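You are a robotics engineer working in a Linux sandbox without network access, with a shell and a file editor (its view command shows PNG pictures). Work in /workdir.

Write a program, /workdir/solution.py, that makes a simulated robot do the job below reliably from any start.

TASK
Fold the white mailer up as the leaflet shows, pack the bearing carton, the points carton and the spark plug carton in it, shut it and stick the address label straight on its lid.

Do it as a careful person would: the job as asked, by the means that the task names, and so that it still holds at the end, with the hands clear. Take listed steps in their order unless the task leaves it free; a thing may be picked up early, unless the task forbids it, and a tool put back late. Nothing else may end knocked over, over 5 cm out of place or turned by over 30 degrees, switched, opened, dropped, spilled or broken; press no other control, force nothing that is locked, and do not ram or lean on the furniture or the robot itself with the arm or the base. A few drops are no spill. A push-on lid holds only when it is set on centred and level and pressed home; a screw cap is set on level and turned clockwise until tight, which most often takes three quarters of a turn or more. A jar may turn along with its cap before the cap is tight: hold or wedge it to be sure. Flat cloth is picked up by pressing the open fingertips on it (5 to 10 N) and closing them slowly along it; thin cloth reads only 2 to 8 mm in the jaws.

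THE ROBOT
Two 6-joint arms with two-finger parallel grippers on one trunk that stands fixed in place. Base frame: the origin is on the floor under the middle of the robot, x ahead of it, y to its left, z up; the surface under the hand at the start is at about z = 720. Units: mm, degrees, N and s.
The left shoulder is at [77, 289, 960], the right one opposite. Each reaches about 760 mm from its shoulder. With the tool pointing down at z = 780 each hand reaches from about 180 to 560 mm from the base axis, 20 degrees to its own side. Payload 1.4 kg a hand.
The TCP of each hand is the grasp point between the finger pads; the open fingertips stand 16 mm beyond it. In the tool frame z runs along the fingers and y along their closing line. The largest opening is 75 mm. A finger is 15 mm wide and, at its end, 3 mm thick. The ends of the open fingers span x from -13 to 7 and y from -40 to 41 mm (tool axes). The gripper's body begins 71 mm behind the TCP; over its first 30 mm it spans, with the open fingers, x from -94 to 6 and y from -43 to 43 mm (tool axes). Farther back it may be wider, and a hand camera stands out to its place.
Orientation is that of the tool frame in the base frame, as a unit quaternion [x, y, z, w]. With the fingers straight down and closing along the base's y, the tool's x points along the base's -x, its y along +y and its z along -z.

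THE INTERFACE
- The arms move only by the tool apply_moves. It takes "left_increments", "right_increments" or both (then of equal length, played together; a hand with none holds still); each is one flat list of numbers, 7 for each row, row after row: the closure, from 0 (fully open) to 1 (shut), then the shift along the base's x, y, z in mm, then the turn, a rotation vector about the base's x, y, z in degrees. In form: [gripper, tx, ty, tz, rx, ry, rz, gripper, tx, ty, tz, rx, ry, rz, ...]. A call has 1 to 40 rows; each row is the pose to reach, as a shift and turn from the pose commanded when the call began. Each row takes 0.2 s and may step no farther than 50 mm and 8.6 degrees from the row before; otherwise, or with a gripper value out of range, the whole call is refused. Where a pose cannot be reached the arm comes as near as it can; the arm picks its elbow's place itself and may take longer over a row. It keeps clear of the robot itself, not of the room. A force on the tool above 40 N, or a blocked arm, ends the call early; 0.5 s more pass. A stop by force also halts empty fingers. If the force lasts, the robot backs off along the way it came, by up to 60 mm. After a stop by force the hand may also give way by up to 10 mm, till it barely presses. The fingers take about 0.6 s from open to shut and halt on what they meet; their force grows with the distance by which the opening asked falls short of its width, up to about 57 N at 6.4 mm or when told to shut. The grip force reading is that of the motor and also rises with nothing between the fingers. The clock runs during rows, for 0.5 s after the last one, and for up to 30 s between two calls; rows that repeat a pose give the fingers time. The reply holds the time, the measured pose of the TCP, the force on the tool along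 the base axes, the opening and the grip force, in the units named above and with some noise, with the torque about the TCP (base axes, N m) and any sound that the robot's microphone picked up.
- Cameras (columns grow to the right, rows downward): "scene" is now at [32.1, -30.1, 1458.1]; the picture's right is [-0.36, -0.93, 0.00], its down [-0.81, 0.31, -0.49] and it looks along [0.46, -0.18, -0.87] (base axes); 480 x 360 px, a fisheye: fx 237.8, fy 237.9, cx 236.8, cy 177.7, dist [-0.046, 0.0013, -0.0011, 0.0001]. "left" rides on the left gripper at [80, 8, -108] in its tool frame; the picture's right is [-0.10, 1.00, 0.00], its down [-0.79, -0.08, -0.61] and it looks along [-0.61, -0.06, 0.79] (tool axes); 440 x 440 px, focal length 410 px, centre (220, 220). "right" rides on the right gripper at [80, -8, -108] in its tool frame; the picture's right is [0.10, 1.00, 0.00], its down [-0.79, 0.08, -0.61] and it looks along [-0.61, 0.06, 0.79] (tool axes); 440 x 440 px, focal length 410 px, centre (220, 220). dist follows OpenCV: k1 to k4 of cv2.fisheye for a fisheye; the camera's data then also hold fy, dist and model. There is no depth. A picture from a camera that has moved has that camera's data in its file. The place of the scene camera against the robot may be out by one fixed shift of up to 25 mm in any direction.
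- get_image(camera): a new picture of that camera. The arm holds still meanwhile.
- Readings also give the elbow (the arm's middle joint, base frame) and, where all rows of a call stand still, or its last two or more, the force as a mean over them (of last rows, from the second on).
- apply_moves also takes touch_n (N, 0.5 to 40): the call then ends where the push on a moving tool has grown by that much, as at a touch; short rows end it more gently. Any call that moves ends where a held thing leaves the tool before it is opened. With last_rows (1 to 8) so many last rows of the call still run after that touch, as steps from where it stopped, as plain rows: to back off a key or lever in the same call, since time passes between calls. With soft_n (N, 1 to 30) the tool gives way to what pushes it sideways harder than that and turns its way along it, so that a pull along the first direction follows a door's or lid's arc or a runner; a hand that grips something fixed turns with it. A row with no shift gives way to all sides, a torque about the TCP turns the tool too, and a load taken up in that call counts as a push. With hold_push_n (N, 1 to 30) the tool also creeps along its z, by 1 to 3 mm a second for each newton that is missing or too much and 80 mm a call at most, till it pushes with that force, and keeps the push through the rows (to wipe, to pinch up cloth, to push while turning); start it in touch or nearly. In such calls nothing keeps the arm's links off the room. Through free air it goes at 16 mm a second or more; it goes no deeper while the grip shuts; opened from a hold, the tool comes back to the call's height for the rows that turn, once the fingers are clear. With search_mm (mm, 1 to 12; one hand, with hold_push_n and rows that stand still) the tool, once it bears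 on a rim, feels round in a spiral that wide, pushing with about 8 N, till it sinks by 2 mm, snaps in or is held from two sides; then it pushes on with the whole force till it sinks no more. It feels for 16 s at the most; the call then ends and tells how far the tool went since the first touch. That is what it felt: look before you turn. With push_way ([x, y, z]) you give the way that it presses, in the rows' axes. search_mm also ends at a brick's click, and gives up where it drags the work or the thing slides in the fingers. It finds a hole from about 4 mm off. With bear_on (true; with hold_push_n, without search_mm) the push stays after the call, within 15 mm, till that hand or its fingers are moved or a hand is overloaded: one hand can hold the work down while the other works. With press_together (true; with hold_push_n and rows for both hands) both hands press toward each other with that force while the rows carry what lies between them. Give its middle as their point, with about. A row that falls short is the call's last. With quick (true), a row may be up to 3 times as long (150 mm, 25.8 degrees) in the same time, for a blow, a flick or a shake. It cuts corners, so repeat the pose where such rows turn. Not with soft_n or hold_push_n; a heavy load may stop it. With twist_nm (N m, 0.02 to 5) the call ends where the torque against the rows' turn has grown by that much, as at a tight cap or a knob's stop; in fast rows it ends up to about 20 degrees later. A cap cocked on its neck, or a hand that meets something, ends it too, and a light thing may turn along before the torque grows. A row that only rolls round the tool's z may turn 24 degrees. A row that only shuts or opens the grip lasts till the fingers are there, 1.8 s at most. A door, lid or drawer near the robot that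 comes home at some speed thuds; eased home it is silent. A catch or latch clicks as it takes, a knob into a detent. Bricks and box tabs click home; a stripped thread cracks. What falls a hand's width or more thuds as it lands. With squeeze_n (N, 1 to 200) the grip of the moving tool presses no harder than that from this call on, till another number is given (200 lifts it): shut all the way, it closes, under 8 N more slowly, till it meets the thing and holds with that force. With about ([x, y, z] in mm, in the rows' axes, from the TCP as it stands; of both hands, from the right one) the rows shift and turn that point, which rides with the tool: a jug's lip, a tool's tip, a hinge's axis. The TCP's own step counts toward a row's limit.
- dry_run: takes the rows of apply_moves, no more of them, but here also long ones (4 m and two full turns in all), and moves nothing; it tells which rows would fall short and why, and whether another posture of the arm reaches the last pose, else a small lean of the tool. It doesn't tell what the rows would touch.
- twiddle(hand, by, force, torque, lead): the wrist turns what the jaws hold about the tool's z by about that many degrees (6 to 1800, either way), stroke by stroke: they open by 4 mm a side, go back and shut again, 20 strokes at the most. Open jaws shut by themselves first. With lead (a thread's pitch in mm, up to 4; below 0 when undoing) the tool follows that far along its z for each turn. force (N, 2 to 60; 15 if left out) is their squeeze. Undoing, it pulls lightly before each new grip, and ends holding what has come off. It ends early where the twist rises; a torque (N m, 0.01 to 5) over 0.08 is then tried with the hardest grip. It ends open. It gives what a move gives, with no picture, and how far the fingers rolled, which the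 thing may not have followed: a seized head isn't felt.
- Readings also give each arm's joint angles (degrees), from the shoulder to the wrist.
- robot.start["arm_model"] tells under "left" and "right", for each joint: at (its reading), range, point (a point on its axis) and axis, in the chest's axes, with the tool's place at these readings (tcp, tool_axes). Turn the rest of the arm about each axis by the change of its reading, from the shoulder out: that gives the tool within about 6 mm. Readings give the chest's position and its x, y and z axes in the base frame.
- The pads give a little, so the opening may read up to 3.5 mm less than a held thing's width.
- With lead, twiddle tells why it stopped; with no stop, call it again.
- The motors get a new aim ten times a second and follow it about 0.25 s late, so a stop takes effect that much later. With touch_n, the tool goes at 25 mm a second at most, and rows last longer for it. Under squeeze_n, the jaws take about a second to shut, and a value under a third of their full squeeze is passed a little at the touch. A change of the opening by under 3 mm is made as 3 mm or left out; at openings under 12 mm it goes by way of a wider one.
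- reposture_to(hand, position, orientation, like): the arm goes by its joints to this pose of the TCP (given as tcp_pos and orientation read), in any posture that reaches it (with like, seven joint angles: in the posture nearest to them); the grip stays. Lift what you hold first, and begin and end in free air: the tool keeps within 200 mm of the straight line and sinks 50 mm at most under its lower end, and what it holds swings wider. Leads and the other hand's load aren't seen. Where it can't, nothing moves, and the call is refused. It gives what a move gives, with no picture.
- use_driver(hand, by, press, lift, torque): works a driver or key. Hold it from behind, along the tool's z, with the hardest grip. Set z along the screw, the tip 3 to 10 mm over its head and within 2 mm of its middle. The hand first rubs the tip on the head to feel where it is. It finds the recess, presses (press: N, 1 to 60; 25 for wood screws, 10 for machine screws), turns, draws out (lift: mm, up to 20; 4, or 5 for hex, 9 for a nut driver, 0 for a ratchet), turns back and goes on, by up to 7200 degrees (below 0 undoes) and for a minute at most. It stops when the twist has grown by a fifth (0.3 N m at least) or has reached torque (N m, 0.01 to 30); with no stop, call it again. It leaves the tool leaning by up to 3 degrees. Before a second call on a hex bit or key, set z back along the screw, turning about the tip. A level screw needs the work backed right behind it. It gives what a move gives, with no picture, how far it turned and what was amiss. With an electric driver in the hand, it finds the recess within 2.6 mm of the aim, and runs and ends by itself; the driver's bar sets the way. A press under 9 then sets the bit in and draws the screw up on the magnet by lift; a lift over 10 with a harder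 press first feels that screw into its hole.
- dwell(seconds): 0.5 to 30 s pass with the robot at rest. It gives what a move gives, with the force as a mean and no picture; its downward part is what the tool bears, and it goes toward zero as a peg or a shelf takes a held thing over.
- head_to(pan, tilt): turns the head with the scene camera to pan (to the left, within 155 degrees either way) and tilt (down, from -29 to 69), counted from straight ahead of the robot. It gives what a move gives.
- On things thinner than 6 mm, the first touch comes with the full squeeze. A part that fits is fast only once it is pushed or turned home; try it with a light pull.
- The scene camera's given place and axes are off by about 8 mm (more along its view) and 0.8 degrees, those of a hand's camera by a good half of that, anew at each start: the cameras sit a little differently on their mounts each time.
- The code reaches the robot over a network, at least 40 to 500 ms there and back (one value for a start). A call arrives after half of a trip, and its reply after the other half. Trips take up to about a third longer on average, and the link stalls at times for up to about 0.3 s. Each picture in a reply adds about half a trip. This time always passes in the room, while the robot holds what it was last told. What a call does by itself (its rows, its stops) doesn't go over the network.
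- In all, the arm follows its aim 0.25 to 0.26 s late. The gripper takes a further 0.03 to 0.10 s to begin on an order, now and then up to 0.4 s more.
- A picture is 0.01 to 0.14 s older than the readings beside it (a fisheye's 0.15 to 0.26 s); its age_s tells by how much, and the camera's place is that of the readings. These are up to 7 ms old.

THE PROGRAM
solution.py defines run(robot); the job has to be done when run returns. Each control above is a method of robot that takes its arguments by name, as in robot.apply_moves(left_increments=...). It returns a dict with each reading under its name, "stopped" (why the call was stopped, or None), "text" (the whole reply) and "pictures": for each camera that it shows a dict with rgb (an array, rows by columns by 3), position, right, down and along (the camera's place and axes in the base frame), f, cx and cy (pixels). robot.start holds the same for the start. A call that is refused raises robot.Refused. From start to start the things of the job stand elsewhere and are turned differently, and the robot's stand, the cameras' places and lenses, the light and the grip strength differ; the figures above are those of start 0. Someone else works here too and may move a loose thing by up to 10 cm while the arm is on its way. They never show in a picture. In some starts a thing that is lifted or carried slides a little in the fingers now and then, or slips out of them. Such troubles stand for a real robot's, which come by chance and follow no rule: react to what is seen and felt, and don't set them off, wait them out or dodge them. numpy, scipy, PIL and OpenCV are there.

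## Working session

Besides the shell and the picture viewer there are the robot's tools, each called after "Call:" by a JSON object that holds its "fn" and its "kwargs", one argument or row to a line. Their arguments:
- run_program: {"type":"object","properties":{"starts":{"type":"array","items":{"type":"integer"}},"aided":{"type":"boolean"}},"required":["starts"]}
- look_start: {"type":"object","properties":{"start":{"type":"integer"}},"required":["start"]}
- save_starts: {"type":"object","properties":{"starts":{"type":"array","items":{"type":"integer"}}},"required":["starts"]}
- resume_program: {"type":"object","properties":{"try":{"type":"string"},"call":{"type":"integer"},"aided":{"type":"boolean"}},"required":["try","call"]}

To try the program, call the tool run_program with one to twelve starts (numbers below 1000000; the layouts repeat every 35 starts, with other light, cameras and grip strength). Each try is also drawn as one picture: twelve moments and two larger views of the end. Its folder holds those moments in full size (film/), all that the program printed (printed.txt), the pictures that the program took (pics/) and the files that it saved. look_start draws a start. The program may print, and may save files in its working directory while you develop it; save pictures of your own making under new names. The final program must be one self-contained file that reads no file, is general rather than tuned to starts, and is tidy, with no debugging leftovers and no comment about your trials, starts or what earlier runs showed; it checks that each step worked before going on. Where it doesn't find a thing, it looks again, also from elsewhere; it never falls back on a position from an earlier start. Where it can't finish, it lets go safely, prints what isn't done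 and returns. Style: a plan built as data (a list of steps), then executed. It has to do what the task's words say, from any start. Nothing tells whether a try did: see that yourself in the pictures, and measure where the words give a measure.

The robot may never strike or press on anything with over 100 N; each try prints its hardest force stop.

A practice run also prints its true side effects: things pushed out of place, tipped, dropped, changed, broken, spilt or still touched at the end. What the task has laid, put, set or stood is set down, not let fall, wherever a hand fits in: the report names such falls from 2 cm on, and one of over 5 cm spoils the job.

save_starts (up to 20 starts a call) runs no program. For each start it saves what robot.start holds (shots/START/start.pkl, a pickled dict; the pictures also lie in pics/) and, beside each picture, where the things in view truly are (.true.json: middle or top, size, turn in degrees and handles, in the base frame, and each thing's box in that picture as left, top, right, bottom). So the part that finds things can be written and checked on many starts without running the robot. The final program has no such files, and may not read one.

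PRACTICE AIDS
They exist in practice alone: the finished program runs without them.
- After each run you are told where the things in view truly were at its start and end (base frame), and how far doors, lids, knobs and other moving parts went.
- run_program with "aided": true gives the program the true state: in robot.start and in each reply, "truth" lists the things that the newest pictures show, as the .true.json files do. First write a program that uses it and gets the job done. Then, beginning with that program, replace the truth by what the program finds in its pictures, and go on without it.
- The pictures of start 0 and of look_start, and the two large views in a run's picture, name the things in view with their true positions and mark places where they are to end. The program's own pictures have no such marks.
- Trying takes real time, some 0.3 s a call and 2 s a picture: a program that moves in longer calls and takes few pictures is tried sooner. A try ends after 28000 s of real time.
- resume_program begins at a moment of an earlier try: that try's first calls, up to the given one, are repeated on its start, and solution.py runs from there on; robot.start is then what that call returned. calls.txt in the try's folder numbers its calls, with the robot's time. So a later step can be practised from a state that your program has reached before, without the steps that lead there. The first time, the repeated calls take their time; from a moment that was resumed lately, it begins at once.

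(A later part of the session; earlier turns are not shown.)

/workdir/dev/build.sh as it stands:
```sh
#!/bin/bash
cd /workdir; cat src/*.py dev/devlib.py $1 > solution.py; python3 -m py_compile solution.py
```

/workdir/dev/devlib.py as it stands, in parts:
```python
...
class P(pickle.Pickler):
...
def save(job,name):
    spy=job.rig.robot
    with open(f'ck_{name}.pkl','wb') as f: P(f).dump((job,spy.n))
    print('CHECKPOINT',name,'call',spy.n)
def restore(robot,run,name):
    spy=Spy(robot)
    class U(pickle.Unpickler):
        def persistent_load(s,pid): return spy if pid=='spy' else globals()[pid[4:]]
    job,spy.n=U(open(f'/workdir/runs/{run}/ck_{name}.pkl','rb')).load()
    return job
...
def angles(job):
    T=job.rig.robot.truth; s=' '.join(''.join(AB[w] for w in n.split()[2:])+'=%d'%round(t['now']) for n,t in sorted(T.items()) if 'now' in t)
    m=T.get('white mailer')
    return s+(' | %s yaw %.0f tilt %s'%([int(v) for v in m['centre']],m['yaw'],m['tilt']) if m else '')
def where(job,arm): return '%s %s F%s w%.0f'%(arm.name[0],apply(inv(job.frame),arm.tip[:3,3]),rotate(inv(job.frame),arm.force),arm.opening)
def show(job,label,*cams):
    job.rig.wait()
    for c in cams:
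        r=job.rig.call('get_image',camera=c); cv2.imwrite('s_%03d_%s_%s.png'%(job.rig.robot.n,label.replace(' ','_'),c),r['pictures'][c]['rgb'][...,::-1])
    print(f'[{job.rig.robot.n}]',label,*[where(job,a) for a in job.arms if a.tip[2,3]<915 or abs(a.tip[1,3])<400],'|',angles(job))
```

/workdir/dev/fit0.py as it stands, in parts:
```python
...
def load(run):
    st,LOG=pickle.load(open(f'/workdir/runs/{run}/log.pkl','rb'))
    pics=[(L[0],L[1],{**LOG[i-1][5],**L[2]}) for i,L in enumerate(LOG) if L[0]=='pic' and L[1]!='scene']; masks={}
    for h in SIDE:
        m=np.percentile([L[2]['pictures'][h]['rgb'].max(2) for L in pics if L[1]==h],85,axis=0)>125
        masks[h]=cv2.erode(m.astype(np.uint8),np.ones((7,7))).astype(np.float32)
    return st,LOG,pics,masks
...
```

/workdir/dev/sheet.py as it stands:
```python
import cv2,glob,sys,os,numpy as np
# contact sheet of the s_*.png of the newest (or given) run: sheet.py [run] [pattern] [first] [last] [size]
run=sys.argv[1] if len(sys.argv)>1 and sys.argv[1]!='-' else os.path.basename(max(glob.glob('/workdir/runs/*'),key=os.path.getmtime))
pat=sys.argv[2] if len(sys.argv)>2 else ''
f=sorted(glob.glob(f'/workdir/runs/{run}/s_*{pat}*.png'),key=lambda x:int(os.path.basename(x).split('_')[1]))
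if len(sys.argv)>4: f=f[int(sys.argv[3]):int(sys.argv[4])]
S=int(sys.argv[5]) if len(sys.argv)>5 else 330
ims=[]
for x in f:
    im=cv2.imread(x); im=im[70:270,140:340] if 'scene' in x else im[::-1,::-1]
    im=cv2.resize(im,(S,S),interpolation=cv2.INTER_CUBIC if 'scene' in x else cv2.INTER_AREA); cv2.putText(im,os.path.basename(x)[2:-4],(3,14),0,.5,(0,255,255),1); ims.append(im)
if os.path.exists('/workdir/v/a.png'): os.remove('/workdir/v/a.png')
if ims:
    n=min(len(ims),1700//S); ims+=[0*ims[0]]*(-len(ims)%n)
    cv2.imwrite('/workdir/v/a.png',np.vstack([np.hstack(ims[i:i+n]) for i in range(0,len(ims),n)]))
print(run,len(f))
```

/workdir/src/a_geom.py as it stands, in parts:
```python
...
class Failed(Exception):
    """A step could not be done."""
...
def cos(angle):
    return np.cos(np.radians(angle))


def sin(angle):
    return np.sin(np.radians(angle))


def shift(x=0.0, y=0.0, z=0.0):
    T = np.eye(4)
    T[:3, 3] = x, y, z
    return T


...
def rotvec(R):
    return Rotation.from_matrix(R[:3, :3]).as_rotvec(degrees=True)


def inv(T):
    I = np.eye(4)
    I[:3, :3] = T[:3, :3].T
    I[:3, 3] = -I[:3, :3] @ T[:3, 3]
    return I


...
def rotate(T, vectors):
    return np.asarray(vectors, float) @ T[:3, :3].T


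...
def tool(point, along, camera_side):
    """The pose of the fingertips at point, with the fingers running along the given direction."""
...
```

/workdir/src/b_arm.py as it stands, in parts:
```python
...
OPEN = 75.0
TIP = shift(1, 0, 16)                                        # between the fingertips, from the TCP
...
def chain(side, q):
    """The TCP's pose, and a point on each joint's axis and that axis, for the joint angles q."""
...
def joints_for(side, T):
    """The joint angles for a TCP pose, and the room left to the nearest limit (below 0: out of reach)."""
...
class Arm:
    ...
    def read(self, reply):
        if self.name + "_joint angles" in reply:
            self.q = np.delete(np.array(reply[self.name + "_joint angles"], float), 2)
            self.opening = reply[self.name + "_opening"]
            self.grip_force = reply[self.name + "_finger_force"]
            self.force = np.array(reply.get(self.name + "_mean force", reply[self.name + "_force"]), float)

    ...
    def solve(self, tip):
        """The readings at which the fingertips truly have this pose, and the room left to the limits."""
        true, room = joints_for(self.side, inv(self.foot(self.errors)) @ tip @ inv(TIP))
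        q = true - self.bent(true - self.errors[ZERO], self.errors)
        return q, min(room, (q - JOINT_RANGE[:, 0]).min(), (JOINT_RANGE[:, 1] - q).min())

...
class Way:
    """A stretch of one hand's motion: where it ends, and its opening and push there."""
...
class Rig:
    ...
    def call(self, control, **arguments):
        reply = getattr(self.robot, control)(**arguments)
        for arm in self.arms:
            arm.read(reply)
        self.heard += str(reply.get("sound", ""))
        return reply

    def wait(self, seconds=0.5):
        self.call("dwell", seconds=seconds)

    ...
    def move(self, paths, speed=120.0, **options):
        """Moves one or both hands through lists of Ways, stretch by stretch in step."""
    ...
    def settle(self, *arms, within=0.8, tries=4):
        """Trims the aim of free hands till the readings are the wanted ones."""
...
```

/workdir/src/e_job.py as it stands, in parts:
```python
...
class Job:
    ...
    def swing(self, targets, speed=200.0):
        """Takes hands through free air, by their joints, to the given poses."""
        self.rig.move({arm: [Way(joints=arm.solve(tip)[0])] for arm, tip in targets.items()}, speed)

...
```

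Call:
{"fn": "look_start", "kwargs": {
  "start": 18
}}

```text
t: 0.0
left_tcp_pos: [322.9, 530.9, 935.8]
left_orientation: [-0.006, 1.0, 0.006, 0.003]
left_force: [0.1, -0.7, -0.3]
left_wrist_torque: [0.02, 0.0, 0.02]
left_opening: 74.9
left_finger_force: 0.0
left_joint angles: [-36.8, 24.7, 0.0, 84.4, 70.2, 90.3, -36.2]
left_elbow: [164.1, 378.1, 1200.2]
right_tcp_pos: [256.4, -84.4, 995.0]
right_orientation: [-0.008, 1.0, 0.006, -0.003]
right_force: [-0.1, -0.2, -0.1]
right_wrist_torque: [-0.02, -0.02, -0.03]
right_opening: 74.9
right_finger_force: 0.1
right_joint angles: [41.6, 11.0, 0.0, 89.1, 79.6, 89.3, 40.7]
right_elbow: [112.9, -252.9, 1219.1]
chest position: [-0.2, 0.0, 960.1]
chest axes: [[1.0, 0.0004, 0.0], [-0.0004, 1.0, 0.0], [0.0, 0.0, 1.0]]
head pan, tilt: [6.9, 68.8]
pictures: runs/009_start18/pics/000_scene.png, runs/009_start18/pics/000_right.png, runs/009_start18/pics/000_left.png
```

View /workdir/runs/009_start18/pics/000_scene.png

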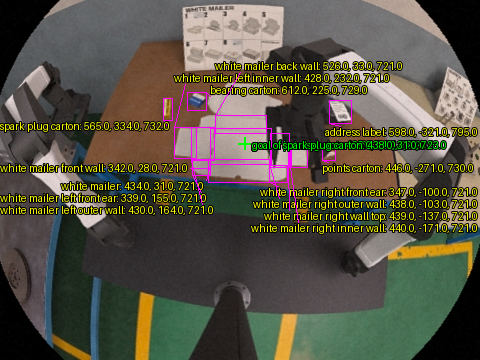

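```bash
cd /workdir && python3 -c "
import json
for t in json.load(open('shots/18/pics/000_scene.true.json'))['things']: print(t)
" | cut -c1-520; ls runs/004_start19 runs/005_start19 | head -40
```

```text
{'name': 'white mailer', 'centre': [434.0, 31.0, 721.0], 'size': [206.0, 123.0, 3.0], 'yaw': -88.0, 'tilt': 0, 'foot_top_z': [720.0, 723.0], 'box': [210, 128, 271, 164]}
{'name': 'bearing carton', 'centre': [612.0, 225.0, 729.0], 'size': [52.0, 52.0, 18.0], 'yaw': 66.0, 'tilt': 0, 'foot_top_z': [720.0, 738.0], 'box': [187, 92, 206, 110]}
{'name': 'white mailer inside', 'top': [438.0, 31.0, 723.0], 'size': [162.0, 96.0], 'yaw': -88.0}
{'name': 'points carton', 'centre': [446.0, -271.0, 730.0], 'size': [60.0, 40.0, 20.0], 'yaw': -70.0, 'tilt': 0, 'foot_top_z': [720.0, 740.0], 'box': [322, 147, 335, 160]}
{'name': 'spark plug carton', 'centre': [565.0, 334.0, 732.0], 'size': [88.0, 24.0, 24.0], 'yaw': -166.0, 'tilt': 0, 'foot_top_z': [720.0, 744.0], 'box': [163, 98, 172, 120]}
{'name': 'address label', 'centre': [598.0, -321.0, 795.0], 'size': [60.0, 90.0, 0.0], 'yaw': -72.0, 'tilt': 0, 'foot_top_z': [794.0, 796.0], 'box': [329, 100, 351, 123]}
{'name': 'white mailer right front ear', 'centre': [347.0, -100.0, 721.0], 'handles': [[352.0, -121.0, 721.0]], 'moves': 'turns', 'axis': [-1.0, -0.03, 0.0], 'pivot': [344.0, -72.0, 721.0], 'now': -0.0, 'shut_open': [90.0, 0.0], 'box': [269, 165, 287, 182]}
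{'name': 'white mailer front wall', 'centre': [342.0, 28.0, 721.0], 'moves': 'turns', 'axis': [-0.03, 1.0, 0.0], 'pivot': [372.0, 29.0, 721.0], 'now': 0.0, 'shut_open': [90.0, 0.0], 'box': [208, 159, 269, 182]}
{'name': 'white mailer right outer wall', 'centre': [438.0, -103.0, 721.0], 'moves': 'turns', 'axis': [-1.0, -0.03, 0.0], 'pivot': [437.0, -73.0, 721.0], 'now': 0.0, 'shut_open': [90.0, 0.0], 'box': [270, 133, 289, 167]}
{'name': 'white mailer right wall top', 'centre': [439.0, -137.0, 721.0], 'moves': 'turns', 'axis': [-1.0, -0.03, 0.0], 'pivot': [439.0, -134.0, 721.0], 'now': 0.0, 'shut_open': [90.0, 0.0], 'box': [288, 144, 291, 166]}
{'name': 'white mailer right inner wall', 'centre': [440.0, -171.0, 721.0], 'handles': [[441.0, -193.0, 721.0]], 'moves': 'turns', 'axis': [-1.0, -0.03, 0.0], 'pivot': [439.0, -140.0, 721.0], 'now': 0.0, 'shut_open': [90.0, 0.0], 'box': [290, 146, 307, 167]}
{'name': 'white mailer left front ear', 'centre': [339.0, 155.0, 721.0], 'handles': [[343.0, 177.0, 721.0]], 'moves': 'turns', 'axis': [1.0, 0.03, 0.0], 'pivot': [338.0, 128.0, 721.0], 'now': -0.0, 'shut_open': [90.0, 0.0], 'box': [192, 159, 210, 175]}
{'name': 'white mailer right back ear', 'centre': [529.0, -94.0, 721.0], 'handles': [[525.0, -116.0, 721.0]], 'moves': 'turns', 'axis': [-1.0, -0.03, 0.0], 'pivot': [530.0, -66.0, 721.0], 'now': 0.0, 'shut_open': [90.0, 0.0]}
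{'name': 'white mailer left inner wall', 'centre': [428.0, 232.0, 721.0], 'handles': [[427.0, 254.0, 721.0]], 'moves': 'turns', 'axis': [1.0, 0.03, 0.0], 'pivot': [429.0, 202.0, 721.0], 'now': 0.0, 'shut_open': [90.0, 0.0], 'box': [174, 127, 196, 158]}
{'name': 'white mailer back wall', 'centre': [526.0, 33.0, 721.0], 'moves': 'turns', 'axis': [0.03, -1.0, 0.0], 'pivot': [495.0, 32.0, 721.0], 'now': -0.0, 'shut_open': [90.0, 0.0], 'box': [215, 115, 266, 133]}
{'name': 'white mailer left outer wall', 'centre': [430.0, 164.0, 721.0], 'moves': 'turns', 'axis': [1.0, 0.03, 0.0], 'pivot': [431.0, 134.0, 721.0], 'now': 0.0, 'shut_open': [90.0, 0.0], 'box': [191, 127, 214, 160]}
runs/004_start19:
calls.txt
film
film.png
pics
printed.txt
solution.py

runs/005_start19:
calls.txt
film
film.png
pics
printed.txt
solution.py
```

```bash
cd /workdir && cat > dev/x.py <<'EOF'
def run(robot):
    job=restore(robot,'008_start18','hold')
    rig,L,R,B=job.rig,job.left,job.right,job.frame
    t=lambda y,z:B@tool((-60,y,z),(0,sin(40),-cos(40)),(-1,0,0))
    print(L.solve(t(-135,0)))
    job.swing({L:t(-140,100)}); rig.move({L:[Way(t(-135,10),width=0)]}); rig.settle(L)
    rig.move({L:[Way(t(-135,0.5),push=(0,0,-1))]},20); show(job,'down','scene','left')
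    for y,z in [(-124,.5),(-115,.5),(-114,5),(-112,10),(-108,15),(-100,15),(-90,15),(-80,20),(-70,25),(-62,30)]:
        rig.move({L:[Way(t(y,z),push=(0,0,-1 if z<1 else 0))]},15); show(job,f'{y} {z}','left')
    rig.move({L:[t(-130,30)]},30); show(job,'released','scene','left')
    rig.wait(10); show(job,'later','scene')
EOF
dev/build.sh dev/x.py; ls runs/004_start19/pics runs/005_start19/pics | head -70 | tr '\n' ' '
```

```text
runs/004_start19/pics: 000_left.json 000_left.png 000_right.json 000_right.png 000_scene.json 000_scene.png 004_left.json 004_left.png 006_left.json 006_left.png 008_left.json 008_left.png 010_left.json 010_left.png 014_right.json 014_right.png 017_right.json 017_right.png  runs/005_start19/pics: 000_left.json 000_left.png 000_right.json 000_right.png 000_scene.json 000_scene.png 006_left.json 006_left.png 012_left.json 012_left.png 018_left.json 018_left.png 024_left.json 024_left.png 035_right.json 035_right.png 041_right.json 041_right.png 047_right.json 047_right.png 053_right.json 053_right.png 
```

Call:
{"fn": "resume_program", "kwargs": {
  "try": "008_start18",
  "call": 113,
  "aided": true
}}

```text
start 18: the program crashed; ended at 206 s after 2 calls; force stops 0; side effects: pk mailer is still touched; picture: runs/010_start18/film.png
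truly, at the start (base frame, mm): white mailer middle [434.0, 31.0, 721.0], turned -88.0 degrees; bearing carton middle [612.0, 225.0, 729.0], turned 66.0 degrees; white mailer inside top [438.0, 31.0, 723.0], turned -88.0 degrees; points carton middle [446.0, -271.0, 730.0], turned -70.0 degrees; spark plug carton middle [565.0, 334.0, 732.0], turned -166.0 degrees; address label middle [598.0, -321.0, 795.0], turned -72.0 degrees; white mailer right front ear middle [347.0, -100.0, 721.0], turned to -0.0 degrees (shut 90.0, open 0.0); white mailer front wall middle [342.0, 28.0, 721.0], turned to 0.0 degrees (shut 90.0, open 0.0); white mailer right outer wall middle [438.0, -103.0, 721.0], turned to 0.0 degrees (shut 90.0, open 0.0); white mailer right wall top middle [439.0, -137.0, 721.0], turned to 0.0 degrees (shut 90.0, open 0.0); white mailer right inner wall middle [440.0, -171.0, 721.0], turned to 0.0 degrees (shut 90.0, open 0.0); white mailer left front ear middle [339.0, 155.0, 721.0], turned to -0.0 degrees (shut 90.0, open 0.0); white mailer right back ear middle [529.0, -94.0, 721.0], turned to 0.0 degrees (shut 90.0, open 0.0); white mailer left inner wall middle [428.0, 232.0, 721.0], turned to 0.0 degrees (shut 90.0, open 0.0); white mailer back wall middle [526.0, 33.0, 721.0], turned to -0.0 degrees (shut 90.0, open 0.0); white mailer left outer wall middle [430.0, 164.0, 721.0], turned to 0.0 degrees (shut 90.0, open 0.0)
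truly, at the end (base frame, mm): white mailer middle [434.0, 31.0, 721.0], turned -88.0 degrees; bearing carton middle [612.0, 225.0, 729.0], turned 66.0 degrees; white mailer inside top [438.0, 31.0, 723.0], turned -88.0 degrees; points carton middle [446.0, -271.0, 730.0], turned -70.0 degrees; spark plug carton middle [565.0, 334.0, 732.0], turned -166.0 degrees; white mailer right outer wall middle [438.0, -103.0, 721.0], turned to 0.0 degrees (shut 90.0, open 0.0); white mailer front wall middle [342.0, 28.0, 722.0], turned to 0.0 degrees (shut 90.0, open 0.0); white mailer left front ear middle [339.0, 155.0, 722.0], turned to 0.0 degrees (shut 90.0, open 0.0); white mailer back wall middle [526.0, 33.0, 721.0], turned to -0.0 degrees (shut 90.0, open 0.0); white mailer right wall top middle [439.0, -137.0, 721.0], turned to -0.0 degrees (shut 90.0, open 0.0); white mailer right back ear middle [529.0, -94.0, 721.0], turned to 0.0 degrees (shut 90.0, open 0.0); white mailer right front ear middle [347.0, -100.0, 722.0], turned to 0.0 degrees (shut 90.0, open 0.0); white mailer right inner wall middle [440.0, -171.0, 721.0], turned to -0.0 degrees (shut 90.0, open 0.0); white mailer left outer wall middle [430.0, 164.0, 721.0], turned to -0.0 degrees (shut 90.0, open 0.0); white mailer left wall top middle [429.0, 198.0, 721.0], turned to 0.0 degrees (shut 90.0, open 0.0); white mailer lid middle [616.0, 36.0, 721.0], turned to 0.0 degrees (shut 90.0, open 0.0)
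truly, parts that move: white mailer right front ear turns from 90 (shut) to 0 (open) degrees: -0 at the start, -0 to -0 on the way, 0 at the end; white mailer front wall turns from 90 (shut) to 0 (open) degrees: 0 at the start, 0 to 0 on the way, 0 at the end; white mailer right outer wall turns from 90 (shut) to 0 (open) degrees: 0 at the start, 0 to 0 on the way, 0 at the end; white mailer right wall top turns from 90 (shut) to 0 (open) degrees: 0 at the start, 0 to 0 on the way, -0 at the end; white mailer right inner wall turns from 90 (shut) to 0 (open) degrees: 0 at the start, 0 to 0 on the way, -0 at the end; white mailer left front ear turns from 90 (shut) to 0 (open) degrees: -0 at the start, -0 to -0 on the way, 0 at the end; white mailer right back ear turns from 90 (shut) to 0 (open) degrees: 0 at the start, 0 to 0 on the way, 0 at the end; white mailer left inner wall turns from 90 (shut) to 0 (open) degrees: 0 at the start, 0 to 0 on the way, 0 at the end
(array([ 65.1,  39.6, 133.2,  -8.3, 129. , -32.5]), np.float64(41.010422170645086))
   [115] left hand out of reach, approached as far as the arm can: row 5 (row 5: the arm would meet the robot's body; short by 16.0 mm and 1.0 degrees)
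Traceback (most recent call last):
  File "solution.py", line 705, in run
    job.swing({L:t(-140,100)}); rig.move({L:[Way(t(-135,10),width=0)]}); rig.settle(L)
                                ~~~~~~~~^^^^^^^^^^^^^^^^^^^^^^^^^^^^^^^
  File "solution.py", line 309, in move
    self.send(aims, **options)
    ~~~~~~~~~^^^^^^^^^^^^^^^^^
  File "solution.py", line 280, in send
    raise Failed("a move was cut short: %s" % (reply["stopped"] or reply["text"]))
<run_path>.Failed: a move was cut short: t: 206.2
left_tcp_pos: [293.7, 89.4, 759.9]
left_orientation: [0.675, 0.649, 0.283, 0.207]
left_force: [-1.4, 0.0, 1.2]
left_wrist_torque: [0.0, 0.0, 0.02]
left_opening: 0.0
left_finger_force: 38.8
left_joint angles: [65.0, 34.0, 0.0, 133.8, -2.5, 128.8, -32.5]
left_elbow: [130.9, 147.9, 1178.9]
left hand out of reach, approached as far as the arm can: row 5 (row 5: the arm would meet the robot's body; short by 16.0 mm and 1.0 degrees)
right_tcp_pos: [434.7, -13.7, 741.0]
right_orientation: [0.016, 0.981, 0.191, 0.022]
right_force: [1.5, 1.5, 6.0]
right_wrist_torque: [0.03, 0.03, -0.03]
right_opening: 0.0
right_finger_force: 40.4
right_joint angles: [28.4, 56.0, 0.0, 81.2, 29.3, 72.2, 32.4]
right_elbow: [270.0, -185.9, 1107.1]
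left joints allow a turn about the tool's z of: [0.0, -30.0]
chest position: [-0.2, 0.0, 960.1]
chest axes: [[1.0, 0.0, 0.0001], [0.0, 1.0, 0.0], [-0.0001, 0.0, 1.0]]
head pan, tilt: [0.0, 58.0]
```

View /workdir/runs/010_start18/film.png

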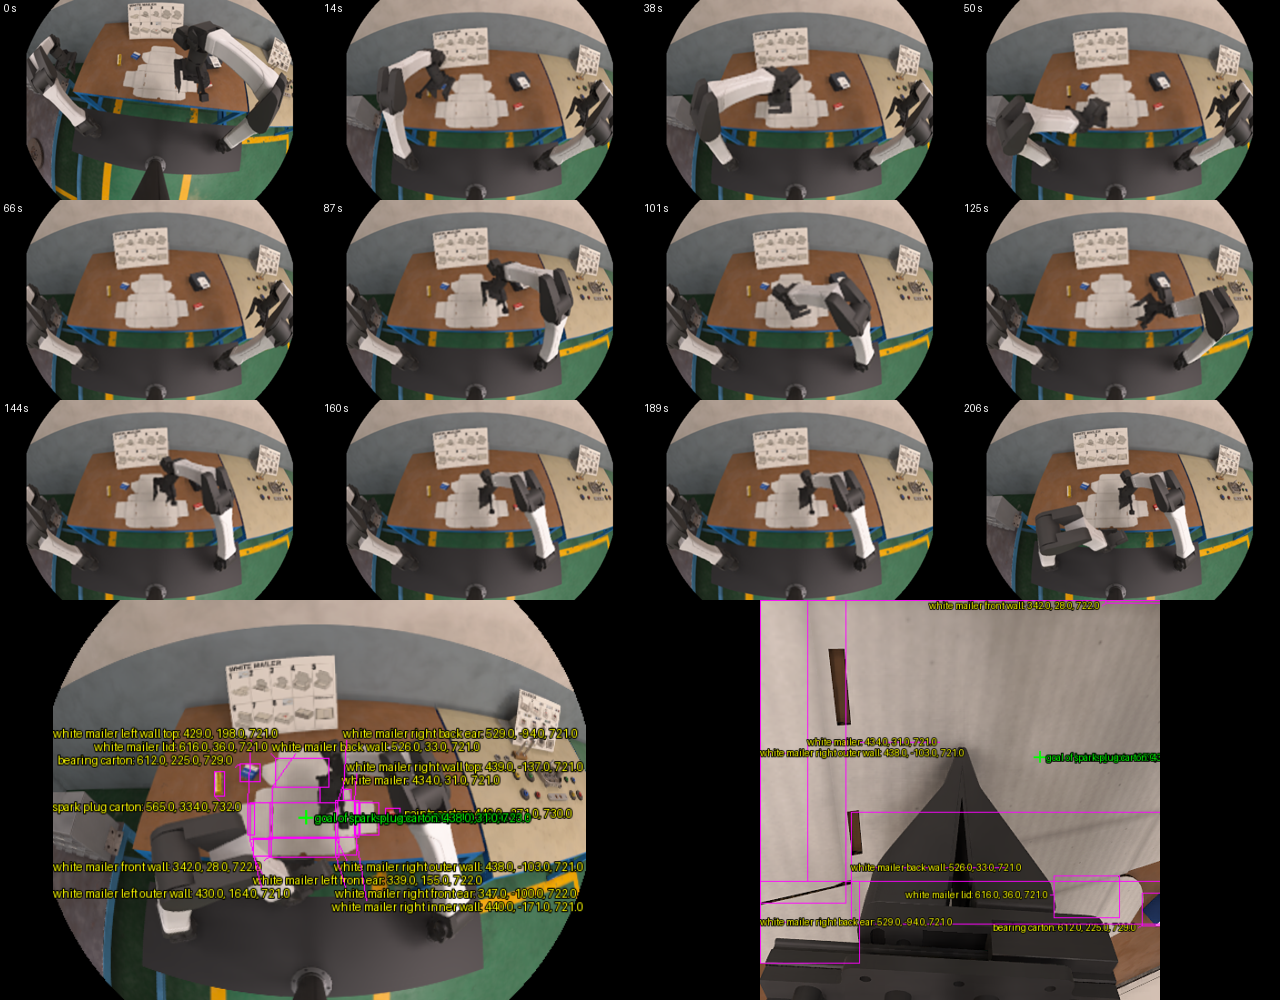

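```bash
cd /workdir && python3 - <<'EOF'
import re
s=open('src/b_arm.py').read()
s=s.replace('''raise Failed("a move was cut short: %s" % (reply["stopped"] or reply["text"]))''','''raise Failed("a move was cut short: %s" % (reply["stopped"] or "out of reach"))''')
open('src/b_arm.py','w').write(s)
EOF
cat > dev/x.py <<'EOF'
import re
def dry(job,arm,tips):
    origin=chain(arm.side,arm.aim)[0]; flat=[]
    for T in tips:
        T=T@inv(TIP); flat+=[1-arm.width/OPEN,*(T[:3,3]-origin[:3,3]),*rotvec(T@inv(origin))]
    return job.rig.robot.r.dry_run(**{arm.name+'_increments':[float(v) for v in flat]})
def run(robot):
    job=restore(robot,'008_start18','cal')
    rig,L,R,B=job.rig,job.left,job.right,job.frame
    job.swing({L:tool((400,200,900),(0.3,-.3,-1),(-1,0,0))})
    first=True
    for y in (0,90,200):
      for al,cs in [((.64,0,-.77),(0,1,0)),((.64,0,-.77),(1,0,0)),((0,0,-1),(-1,0,0)),((0,-.7,-.7),(-1,0,0)),((0,-.7,-.7),(0,-1,0)),((.4,-.6,-.7),(1,0,0)),((0.9,0,-.4),(1,0,0))]:
        for z in (725,790):
            xs=np.arange(420,100,-10.)
            tips=[tool((x,y,z),al,cs) for x in xs]
            rooms=[joints_for(1,T@inv(TIP))[1] for T in tips]
            ok=[i for i,r in enumerate(rooms) if r>1]
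            if not ok: continue
            tips=[tips[i] for i in ok]; xs=xs[ok]
            r=dry(job,L,tips); t=r['text']
            if first: print(t[:900]); first=False
            m=re.search(r"row (\d+)[^;\n]*?would meet ([^;\n]*)",t)
            if m:
                k=int(m.group(1))-1; q=joints_for(1,tips[k]@inv(TIP))[0]; P=chain(1,q)[1]
                print(y,al,cs,z,'x',xs[k],m.group(2)[:20],'j4',P[3].round(),'j5',P[4].round())
            else: print(y,al,cs,z,'free to',xs[-1],t[:60].replace('\n',' '))
EOF
dev/build.sh dev/x.py
```

```text
(no output)
```

Call:
{"fn": "resume_program", "kwargs": {
  "try": "008_start18",
  "call": 66,
  "aided": true
}}

```text
start 18: the program ran to its end; ended at 144 s after 38 calls; force stops 0; side effects: none; picture: runs/011_start18/film.png
truly, at the start (base frame, mm): white mailer middle [434.0, 31.0, 721.0], turned -88.0 degrees; bearing carton middle [612.0, 225.0, 729.0], turned 66.0 degrees; white mailer inside top [438.0, 31.0, 723.0], turned -88.0 degrees; points carton middle [446.0, -271.0, 730.0], turned -70.0 degrees; spark plug carton middle [565.0, 334.0, 732.0], turned -166.0 degrees; address label middle [598.0, -321.0, 795.0], turned -72.0 degrees; white mailer right front ear middle [347.0, -100.0, 721.0], turned to -0.0 degrees (shut 90.0, open 0.0); white mailer front wall middle [342.0, 28.0, 721.0], turned to 0.0 degrees (shut 90.0, open 0.0); white mailer right outer wall middle [438.0, -103.0, 721.0], turned to 0.0 degrees (shut 90.0, open 0.0); white mailer right wall top middle [439.0, -137.0, 721.0], turned to 0.0 degrees (shut 90.0, open 0.0); white mailer right inner wall middle [440.0, -171.0, 721.0], turned to 0.0 degrees (shut 90.0, open 0.0); white mailer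 left front ear middle [339.0, 155.0, 721.0], turned to -0.0 degrees (shut 90.0, open 0.0); white mailer right back ear middle [529.0, -94.0, 721.0], turned to 0.0 degrees (shut 90.0, open 0.0); white mailer left inner wall middle [428.0, 232.0, 721.0], turned to 0.0 degrees (shut 90.0, open 0.0); white mailer back wall middle [526.0, 33.0, 721.0], turned to -0.0 degrees (shut 90.0, open 0.0); white mailer left outer wall middle [430.0, 164.0, 721.0], turned to 0.0 degrees (shut 90.0, open 0.0)
truly, at the end (base frame, mm): white mailer middle [434.0, 31.0, 721.0], turned -88.0 degrees; bearing carton middle [612.0, 225.0, 729.0], turned 66.0 degrees; white mailer inside top [438.0, 31.0, 723.0], turned -88.0 degrees; points carton middle [446.0, -271.0, 730.0], turned -70.0 degrees; spark plug carton middle [565.0, 334.0, 732.0], turned -166.0 degrees; address label middle [598.0, -321.0, 795.0], turned -72.0 degrees; white mailer left wall top middle [429.0, 198.0, 721.0], turned to 0.0 degrees (shut 90.0, open 0.0); white mailer left inner wall middle [428.0, 232.0, 721.0], turned to 0.0 degrees (shut 90.0, open 0.0); white mailer left outer wall middle [430.0, 164.0, 721.0], turned to 0.0 degrees (shut 90.0, open 0.0); white mailer left front ear middle [339.0, 155.0, 721.0], turned to -0.0 degrees (shut 90.0, open 0.0); white mailer left back ear middle [521.0, 161.0, 721.0], turned to 0.0 degrees (shut 90.0, open 0.0); white mailer front wall middle [342.0, 28.0, 721.0], turned to 0.0 degrees (shut 90.0, open 0.0); white mailer back wall middle [526.0, 33.0, 721.0], turned to -0.0 degrees (shut 90.0, open 0.0); white mailer left lid wing middle [614.0, 151.0, 721.0], turned to 0.0 degrees (shut 90.0, open 0.0); white mailer lid middle [616.0, 36.0, 721.0], turned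 to -0.0 degrees (shut 90.0, open 0.0); white mailer right front ear middle [347.0, -100.0, 721.0], turned to -0.0 degrees (shut 90.0, open 0.0)
truly, parts that move: white mailer right front ear turns from 90 (shut) to 0 (open) degrees: -0 at the start, -0 to -0 on the way, -0 at the end; white mailer front wall turns from 90 (shut) to 0 (open) degrees: 0 at the start, 0 to 0 on the way, 0 at the end; white mailer right outer wall turns from 90 (shut) to 0 (open) degrees: 0 at the start, 0 to 0 on the way, 0 at the end; white mailer right wall top turns from 90 (shut) to 0 (open) degrees: 0 at the start, 0 to 0 on the way, 0 at the end; white mailer right inner wall turns from 90 (shut) to 0 (open) degrees: 0 at the start, 0 to 0 on the way, 0 at the end; white mailer left front ear turns from 90 (shut) to 0 (open) degrees: -0 at the start, -0 to -0 on the way, -0 at the end; white mailer right back ear turns from 90 (shut) to 0 (open) degrees: 0 at the start, 0 to 0 on the way, 0 at the end; white mailer left inner wall turns from 90 (shut) to 0 (open) degrees: 0 at the start, 0 to 0 on the way, 0 at the end
ot's body j4 [172.  68. 935.] j5 [183.  45. 865.]
90 (0.64, 0, -0.77) (0, 1, 0) 790 x 260.0 the robot's body j4 [ 138.   63. 1002.] j5 [143.  45. 930.]
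90 (0.64, 0, -0.77) (1, 0, 0) 725 free to 110.0 left hand would fall short: row 1, 2, 3, 4, 5, 6, 7, 8, 9, 1
90 (0.64, 0, -0.77) (1, 0, 0) 790 free to 110.0 left hand would fall short: row 1, 2, 3, 4, 5, 6, 7, 8, 9, 1
90 (0, 0, -1) (-1, 0, 0) 725 x 250.0 the robot's body j4 [295.  90. 981.] j5 [295.  90. 907.]
90 (0, 0, -1) (-1, 0, 0) 790 x 160.0 the robot's body j4 [ 205.   90. 1046.] j5 [205.  90. 972.]
90 (0, -0.7, -0.7) (-1, 0, 0) 725 x 260.0 the robot's body j4 [284. 226. 925.] j5 [305. 219. 854.]
90 (0, -0.7, -0.7) (-1, 0, 0) 790 x 180.0 the robot's body j4 [198. 232. 987.] j5 [225. 219. 919.]
90 (0, -0.7, -0.7) (0, -1, 0) 725 x 210.0 the robot's body j4 [189. 258. 893.] j5 [210. 251. 822.]
90 (0, -0.7, -0.7) (0, -1, 0) 790 x 220.0 the robot's body j4 [200. 257. 958.] j5 [220. 251. 887.]
90 (0.4, -0.6, -0.7) (1, 0, 0) 725 x 120.0 the robot's body j4 [ 21. 218. 904.] j5 [  6. 187. 838.]
90 (0.9, 0, -0.4) (1, 0, 0) 725 free to 110.0 left hand would fall short: row 1, 2, 3, 4, 5, 6, 7, 8, 9, 1
90 (0.9, 0, -0.4) (1, 0, 0) 790 free to 110.0 left hand would fall short: row 1, 2, 3, 4, 5, 6, 7, 8, 9, 1
200 (0.64, 0, -0.77) (0, 1, 0) 725 x 300.0 the robot's body j4 [161. 182. 930.] j5 [183. 155. 865.]
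200 (0.64, 0, -0.77) (0, 1, 0) 790 x 260.0 the robot's body j4 [129. 180. 999.] j5 [143. 155. 930.]
200 (0.64, 0, -0.77) (1, 0, 0) 725 free to 110.0 left hand would fall short: row 1, 2, 3, 4, 5, 6, 7, 8, 9, 1
200 (0.64, 0, -0.77) (1, 0, 0) 790 free to 110.0 left hand would fall short: row 1, 2, 3, 4, 5, 6, 7, 8, 9 (r
200 (0, 0, -1) (-1, 0, 0) 725 x 250.0 the robot's body j4 [295. 200. 981.] j5 [295. 200. 907.]
200 (0, 0, -1) (-1, 0, 0) 790 x 160.0 the robot's body j4 [ 205.  200. 1046.] j5 [205. 200. 972.]
200 (0, -0.7, -0.7) (-1, 0, 0) 725 x 260.0 the robot's body j4 [314. 330. 927.] j5 [305. 329. 854.]
200 (0, -0.7, -0.7) (-1, 0, 0) 790 x 200.0 the robot's body j4 [256. 331. 992.] j5 [245. 329. 919.]
200 (0, -0.7, -0.7) (0, -1, 0) 725 x 200.0 the robot's body j4 [225. 372. 891.] j5 [200. 361. 822.]
200 (0, -0.7, -0.7) (0, -1, 0) 790 x 220.0 the robot's body j4 [243. 370. 957.] j5 [220. 361. 887.]
200 (0.9, 0, -0.4) (1, 0, 0) 725 free to 110.0 left hand would fall short: row 1, 2, 3, 4, 5, 6, 7, 8, 9, 1
200 (0.9, 0, -0.4) (1, 0, 0) 790 free to 110.0 left hand would fall short: row 1, 2, 3, 4, 5, 6, 7, 8, 9, 1
```

```bash
cd /workdir && cat > dev/x.py <<'EOF'
def run(robot):
    job=restore(robot,'008_start18','hold')
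    rig,L,R,B=job.rig,job.left,job.right,job.frame
    t=lambda y,z,a=22:B@tool((-60,y,z),(0.2,sin(a),-cos(a)),(-1,0,0))
    arc=lambda a,r=45:t(-61.5-r*cos(a)-3*sin(a),1.4+r*sin(a)-3*cos(a),22)
    job.swing({L:t(-135,100)}); rig.move({L:[Way(t(-130,10),width=0)]}); rig.settle(L)
    rig.move({L:[Way(t(-130,0.5),push=(0,0,-1))]},20); show(job,'down','left')
    rig.move({L:[Way(t(-123,0.5))]},20); rig.move({L:[Way(push=rotate(B,(0,5,0)))]},20); show(job,'push','left')
    for y,z in [(-122.5,5),(-122,10),(-120,15),(-118,20)]:
        rig.move({L:[Way(t(y,z))]},15); show(job,f'{y} {z}','left')
    rig.move({L:[Way(t(-105,12),push=(0,0,0))]},15); show(job,'under','left')
    for top in (45,90,120):
        rig.move({L:[arc(a) for a in range(15,top+1,15)]},40); show(job,f'arc {top}','left')
        rig.move({L:[arc(a) for a in range(top-15,10,-15)]},40); show(job,f'back','left')
    save(job,'front')
EOF
dev/build.sh dev/x.py
```

```text
(no output)
```

Call:
{"fn": "resume_program", "kwargs": {
  "try": "008_start18",
  "call": 113,
  "aided": true
}}

```text
start 18: the program ran to its end; ended at 261 s after 50 calls; force stops 0; side effects: pk mailer is still touched; picture: runs/012_start18/film.png
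truly, at the start (base frame, mm): white mailer middle [434.0, 31.0, 721.0], turned -88.0 degrees; bearing carton middle [612.0, 225.0, 729.0], turned 66.0 degrees; white mailer inside top [438.0, 31.0, 723.0], turned -88.0 degrees; points carton middle [446.0, -271.0, 730.0], turned -70.0 degrees; spark plug carton middle [565.0, 334.0, 732.0], turned -166.0 degrees; address label middle [598.0, -321.0, 795.0], turned -72.0 degrees; white mailer right front ear middle [347.0, -100.0, 721.0], turned to -0.0 degrees (shut 90.0, open 0.0); white mailer front wall middle [342.0, 28.0, 721.0], turned to 0.0 degrees (shut 90.0, open 0.0); white mailer right outer wall middle [438.0, -103.0, 721.0], turned to 0.0 degrees (shut 90.0, open 0.0); white mailer right wall top middle [439.0, -137.0, 721.0], turned to 0.0 degrees (shut 90.0, open 0.0); white mailer right inner wall middle [440.0, -171.0, 721.0], turned to 0.0 degrees (shut 90.0, open 0.0); white mailer left front ear middle [339.0, 155.0, 721.0], turned to -0.0 degrees (shut 90.0, open 0.0); white mailer right back ear middle [529.0, -94.0, 721.0], turned to 0.0 degrees (shut 90.0, open 0.0); white mailer left inner wall middle [428.0, 232.0, 721.0], turned to 0.0 degrees (shut 90.0, open 0.0); white mailer back wall middle [526.0, 33.0, 721.0], turned to -0.0 degrees (shut 90.0, open 0.0); white mailer left outer wall middle [430.0, 164.0, 721.0], turned to 0.0 degrees (shut 90.0, open 0.0)
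truly, at the end (base frame, mm): white mailer middle [434.0, 30.0, 721.0], turned -88.0 degrees; bearing carton middle [612.0, 225.0, 729.0], turned 66.0 degrees; white mailer inside top [438.0, 30.0, 723.0], turned -88.0 degrees; points carton middle [446.0, -271.0, 730.0], turned -70.0 degrees; spark plug carton middle [565.0, 334.0, 732.0], turned -166.0 degrees; white mailer left front ear middle [340.0, 155.0, 722.0], turned to 0.0 degrees (shut 90.0, open 0.0); white mailer front wall middle [343.0, 28.0, 722.0], turned to 0.0 degrees (shut 90.0, open 0.0); white mailer right outer wall middle [438.0, -104.0, 722.0], turned to 0.0 degrees (shut 90.0, open 0.0); white mailer back wall middle [526.0, 33.0, 721.0], turned to -0.0 degrees (shut 90.0, open 0.0); white mailer right wall top middle [439.0, -138.0, 722.0], turned to -0.0 degrees (shut 90.0, open 0.0); white mailer right back ear middle [528.0, -95.0, 722.0], turned to 0.0 degrees (shut 90.0, open 0.0); white mailer right front ear middle [347.0, -100.0, 722.0], turned to 0.0 degrees (shut 90.0, open 0.0); white mailer left outer wall middle [431.0, 164.0, 722.0], turned to 0.0 degrees (shut 90.0, open 0.0); white mailer right inner wall middle [440.0, -171.0, 722.0], turned to -0.0 degrees (shut 90.0, open 0.0); white mailer left inner wall middle [429.0, 231.0, 722.0], turned to -0.0 degrees (shut 90.0, open 0.0); white mailer lid middle [617.0, 35.0, 721.0], turned to 0.0 degrees (shut 90.0, open 0.0)
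truly, parts that move: white mailer right front ear turns from 90 (shut) to 0 (open) degrees: -0 at the start, -0 to -0 on the way, 0 at the end; white mailer front wall turns from 90 (shut) to 0 (open) degrees: 0 at the start, 0 to 0 on the way, 0 at the end; white mailer right outer wall turns from 90 (shut) to 0 (open) degrees: 0 at the start, 0 to 0 on the way, 0 at the end; white mailer right wall top turns from 90 (shut) to 0 (open) degrees: 0 at the start, 0 to 0 on the way, -0 at the end; white mailer right inner wall turns from 90 (shut) to 0 (open) degrees: 0 at the start, 0 to 0 on the way, -0 at the end; white mailer left front ear turns from 90 (shut) to 0 (open) degrees: -0 at the start, -0 to -0 on the way, 0 at the end; white mailer right back ear turns from 90 (shut) to 0 (open) degrees: 0 at the start, 0 to 0 on the way, 0 at the end; white mailer left inner wall turns from 90 (shut) to 0 (open) degrees: 0 at the start, 0 to 0 on the way, -0 at the end
 RoutW=0 RWtop=0 | [434, 30, 721] yaw -88 tilt 0
[130] push l [ -51.1 -101.7   12.3] F[-0.8 -1.1  0.6] w0 r [50.5 -0.7  2.3] F[-1.   1.2  5.7] w0 | bW=0 fW=0 LfE=0 LinW=0 LoutW=0 LWtop=0 RbE=0 RfE=0 RinW=0 RoutW=0 RWtop=0 | [434, 30, 721] yaw -88 tilt 0
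[133] -122.5 5 l [-45.5 -96.5  20.2] F[ 0.1 -0.7 -1.4] w0 r [50.5 -0.7  2.3] F[-0.8  1.2  5.2] w0 | bW=0 fW=0 LfE=0 LoutW=0 LWtop=0 RbE=0 RfE=0 RinW=0 RoutW=0 RWtop=0 | [434, 30, 721] yaw -88 tilt 0
[136] -122 10 l [-45.8 -96.   24.4] F[-0.1 -0.1 -1.4] w0 r [50.5 -0.7  2.3] F[-0.7  1.2  5.1] w0 | bW=0 fW=0 LfE=0 LoutW=0 LWtop=0 RbE=0 RfE=0 RinW=0 RoutW=0 RWtop=0 | [434, 30, 721] yaw -88 tilt 0
[139] -120 15 l [-47.2 -94.7  28.7] F[ 0.1 -0.3 -1.4] w0 r [50.5 -0.7  2.3] F[-0.9  1.2  5. ] w0 | bW=0 fW=0 LfE=0 LoutW=0 LWtop=0 RbE=0 RfE=0 RinW=0 RoutW=0 RWtop=0 | [434, 30, 721] yaw -88 tilt 0
[142] -118 20 l [-48.  -92.9  33.5] F[-0.  -0.3 -1.6] w0 r [50.5 -0.7  2.3] F[-0.7  1.2  5.4] w0 | bW=0 fW=0 LfE=0 LoutW=0 LWtop=0 RbE=0 RfE=0 RinW=0 RoutW=0 RWtop=0 | [434, 30, 721] yaw -88 tilt 0
[145] under l [ -56.8 -103.4   11.5] F[-0.7 -0.9  0.5] w0 r [50.5 -0.7  2.3] F[-0.8  1.1  5.2] w0 | bW=0 fW=0 LfE=0 LinW=0 LoutW=0 LWtop=0 RbE=0 RfE=0 RinW=0 RoutW=0 RWtop=0 | [434, 30, 721] yaw -88 tilt 0
[148] arc 45 l [-60.3 -96.2  29.8] F[ 0.3 -0.3 -1.3] w0 r [50.5 -0.7  2.3] F[-1.   1.5  5.2] w0 | bW=0 fW=0 LfE=0 LinW=0 LoutW=0 LWtop=0 RbE=0 RfE=0 RinW=0 RoutW=0 RWtop=0 | [434, 30, 721] yaw -88 tilt 0
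[151] back l [ -63.3 -108.1    7.8] F[-0.3  0.3  1.1] w0 r [50.5 -0.7  2.3] F[-0.5  1.2  5.2] w0 | bW=0 fW=0 LfE=0 LinW=0 LoutW=0 LWtop=0 RbE=0 RfE=0 RinW=0 RoutW=0 RWtop=0 | [434, 30, 721] yaw -88 tilt 0
[154] arc 90 l [-60.1 -64.8  45.7] F[-1.  -1.6  0.6] w0 r [50.5 -0.7  2.3] F[-1.   1.2  5.3] w0 | bW=0 fW=0 LfE=0 LoutW=0 LWtop=0 RbE=0 RfE=0 RinW=0 RoutW=0 RWtop=0 | [434, 30, 721] yaw -88 tilt 0
[157] back l [ -63.6 -107.9    8.3] F[-0.1  0.5  1.2] w0 r [50.5 -0.7  2.3] F[-0.9  1.   5.3] w0 | bW=0 fW=0 LfE=0 LinW=0 LoutW=0 LWtop=0 RbE=0 RfE=0 RinW=0 RoutW=0 RWtop=0 | [434, 30, 721] yaw -88 tilt 0
[160] arc 120 l [-59.6 -41.6  40.8] F[-1.  -1.5  0.6] w0 r [50.5 -0.7  2.3] F[-0.4  1.1  5.1] w0 | bW=0 fW=0 LfE=0 LinW=0 LoutW=0 LWtop=0 RbE=0 RfE=0 RinW=0 RoutW=0 RWtop=0 | [434, 30, 721] yaw -88 tilt 0
[163] back l [ -64.5 -106.9    7.8] F[-0.4 -0.1  1. ] w0 r [50.6 -0.7  2.3] F[-0.9  1.2  5.2] w0 | bW=0 fW=0 LfE=0 LinW=0 LoutW=0 LWtop=0 RbE=0 RfE=0 RinW=0 RoutW=0 RWtop=0 | [434, 30, 721] yaw -88 tilt 0
CHECKPOINT front call 163
```

```bash
cd /workdir && head -3 runs/012_start18/printed.txt | cut -c1-200; python3 dev/sheet.py - "" 0 4 400
```

```text
[126] down l [ -62.8 -132.2    1.6] F[-0.6 -2.8  7.6] w0 r [50.2 -0.9  2.5] F[-1.   1.2  4.6] w0 | bW=0 fW=0 LfE=0 LoutW=0 LWtop=0 lid=0 RbE=0 RfE=0 RinW=0 RoutW=0 RWtop=0 | [434, 30, 721] yaw -88 til
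[130] push l [ -51.1 -101.7   12.3] F[-0.8 -1.1  0.6] w0 r [50.5 -0.7  2.3] F[-1.   1.2  5.7] w0 | bW=0 fW=0 LfE=0 LinW=0 LoutW=0 LWtop=0 RbE=0 RfE=0 RinW=0 RoutW=0 RWtop=0 | [434, 30, 721] yaw -88 ti
[133] -122.5 5 l [-45.5 -96.5  20.2] F[ 0.1 -0.7 -1.4] w0 r [50.5 -0.7  2.3] F[-0.8  1.2  5.2] w0 | bW=0 fW=0 LfE=0 LoutW=0 LWtop=0 RbE=0 RfE=0 RinW=0 RoutW=0 RWtop=0 | [434, 30, 721] yaw -88 tilt 0
012_start18 4
```

View /workdir/v/a.png

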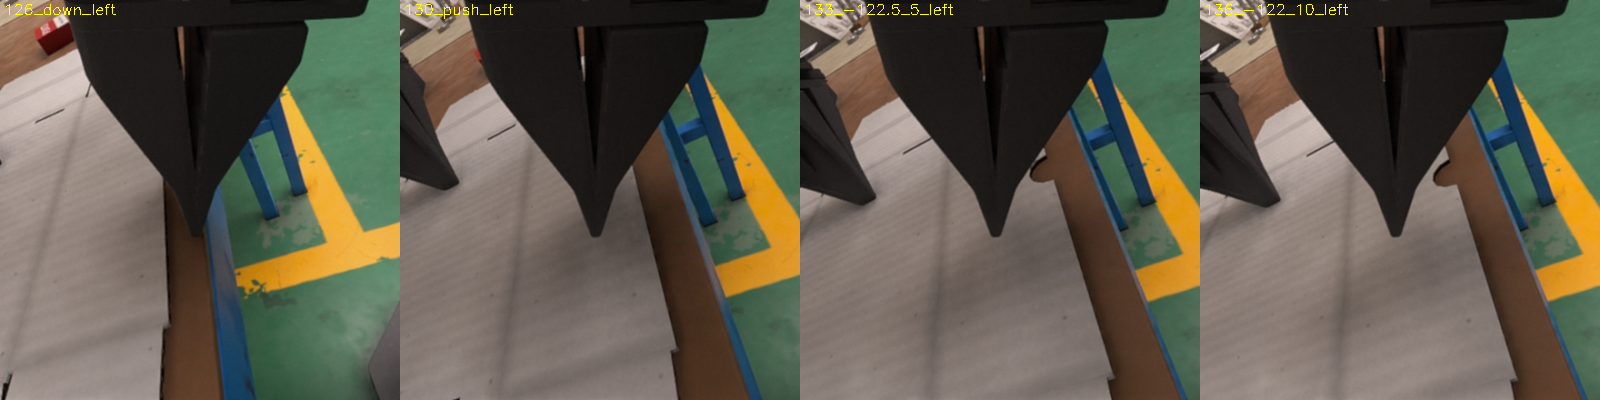

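```bash
cd /workdir && cat >> dev/devlib.py <<'EOF'
def brief(job,label,arm,cam,*keys):
    job.rig.wait()
    for c in cam.split():
        r=job.rig.call('get_image',camera=c); cv2.imwrite('s_%03d_%s_%s.png'%(job.rig.robot.n,label.replace(' ','_'),c),r['pictures'][c]['rgb'][...,::-1])
    print(f'[{job.rig.robot.n}]',label,where(job,arm),*[w for w in angles(job).split() if w.split('=')[0] in keys])
EOF
cat > dev/x.py <<'EOF'
def run(robot):
    job=restore(robot,'008_start18','hold')
    rig,L,R,B=job.rig,job.left,job.right,job.frame
    for name,a,w in (('V1',0,0),('V2',22,0),('V3',10,30)):
        t=lambda y,z:B@tool((-60,y,z),(0.05,sin(a),-cos(a)),(-1,0,0))@shift(0,0,0)
        if w:
            t0=t; s=np.sign((inv(B)@t0(0,0))[1,1]); t=lambda y,z:t0(y,z)@shift(0,s*w/2,0)
        job.swing({L:t(-130,60)}); rig.move({L:[Way(t(-128,10),width=w)]}); rig.settle(L)
        rig.move({L:[t(-128,0.5)]},20); brief(job,name+' down',L,'','fW')
        rig.move({L:[t(-110,0.5)]},20); brief(job,'push',L,'left','fW')
        rig.move({L:[t(-110,8)]},15); brief(job,'up8',L,'left','fW')
        rig.move({L:[t(-108,16)]},15); brief(job,'up16',L,'left','fW')
        rig.move({L:[t(-135,16),t(-135,60)]},40); brief(job,'off',L,'left','fW')
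    save(job,'front')
EOF
dev/build.sh dev/x.py
```

```text
(no output)
```

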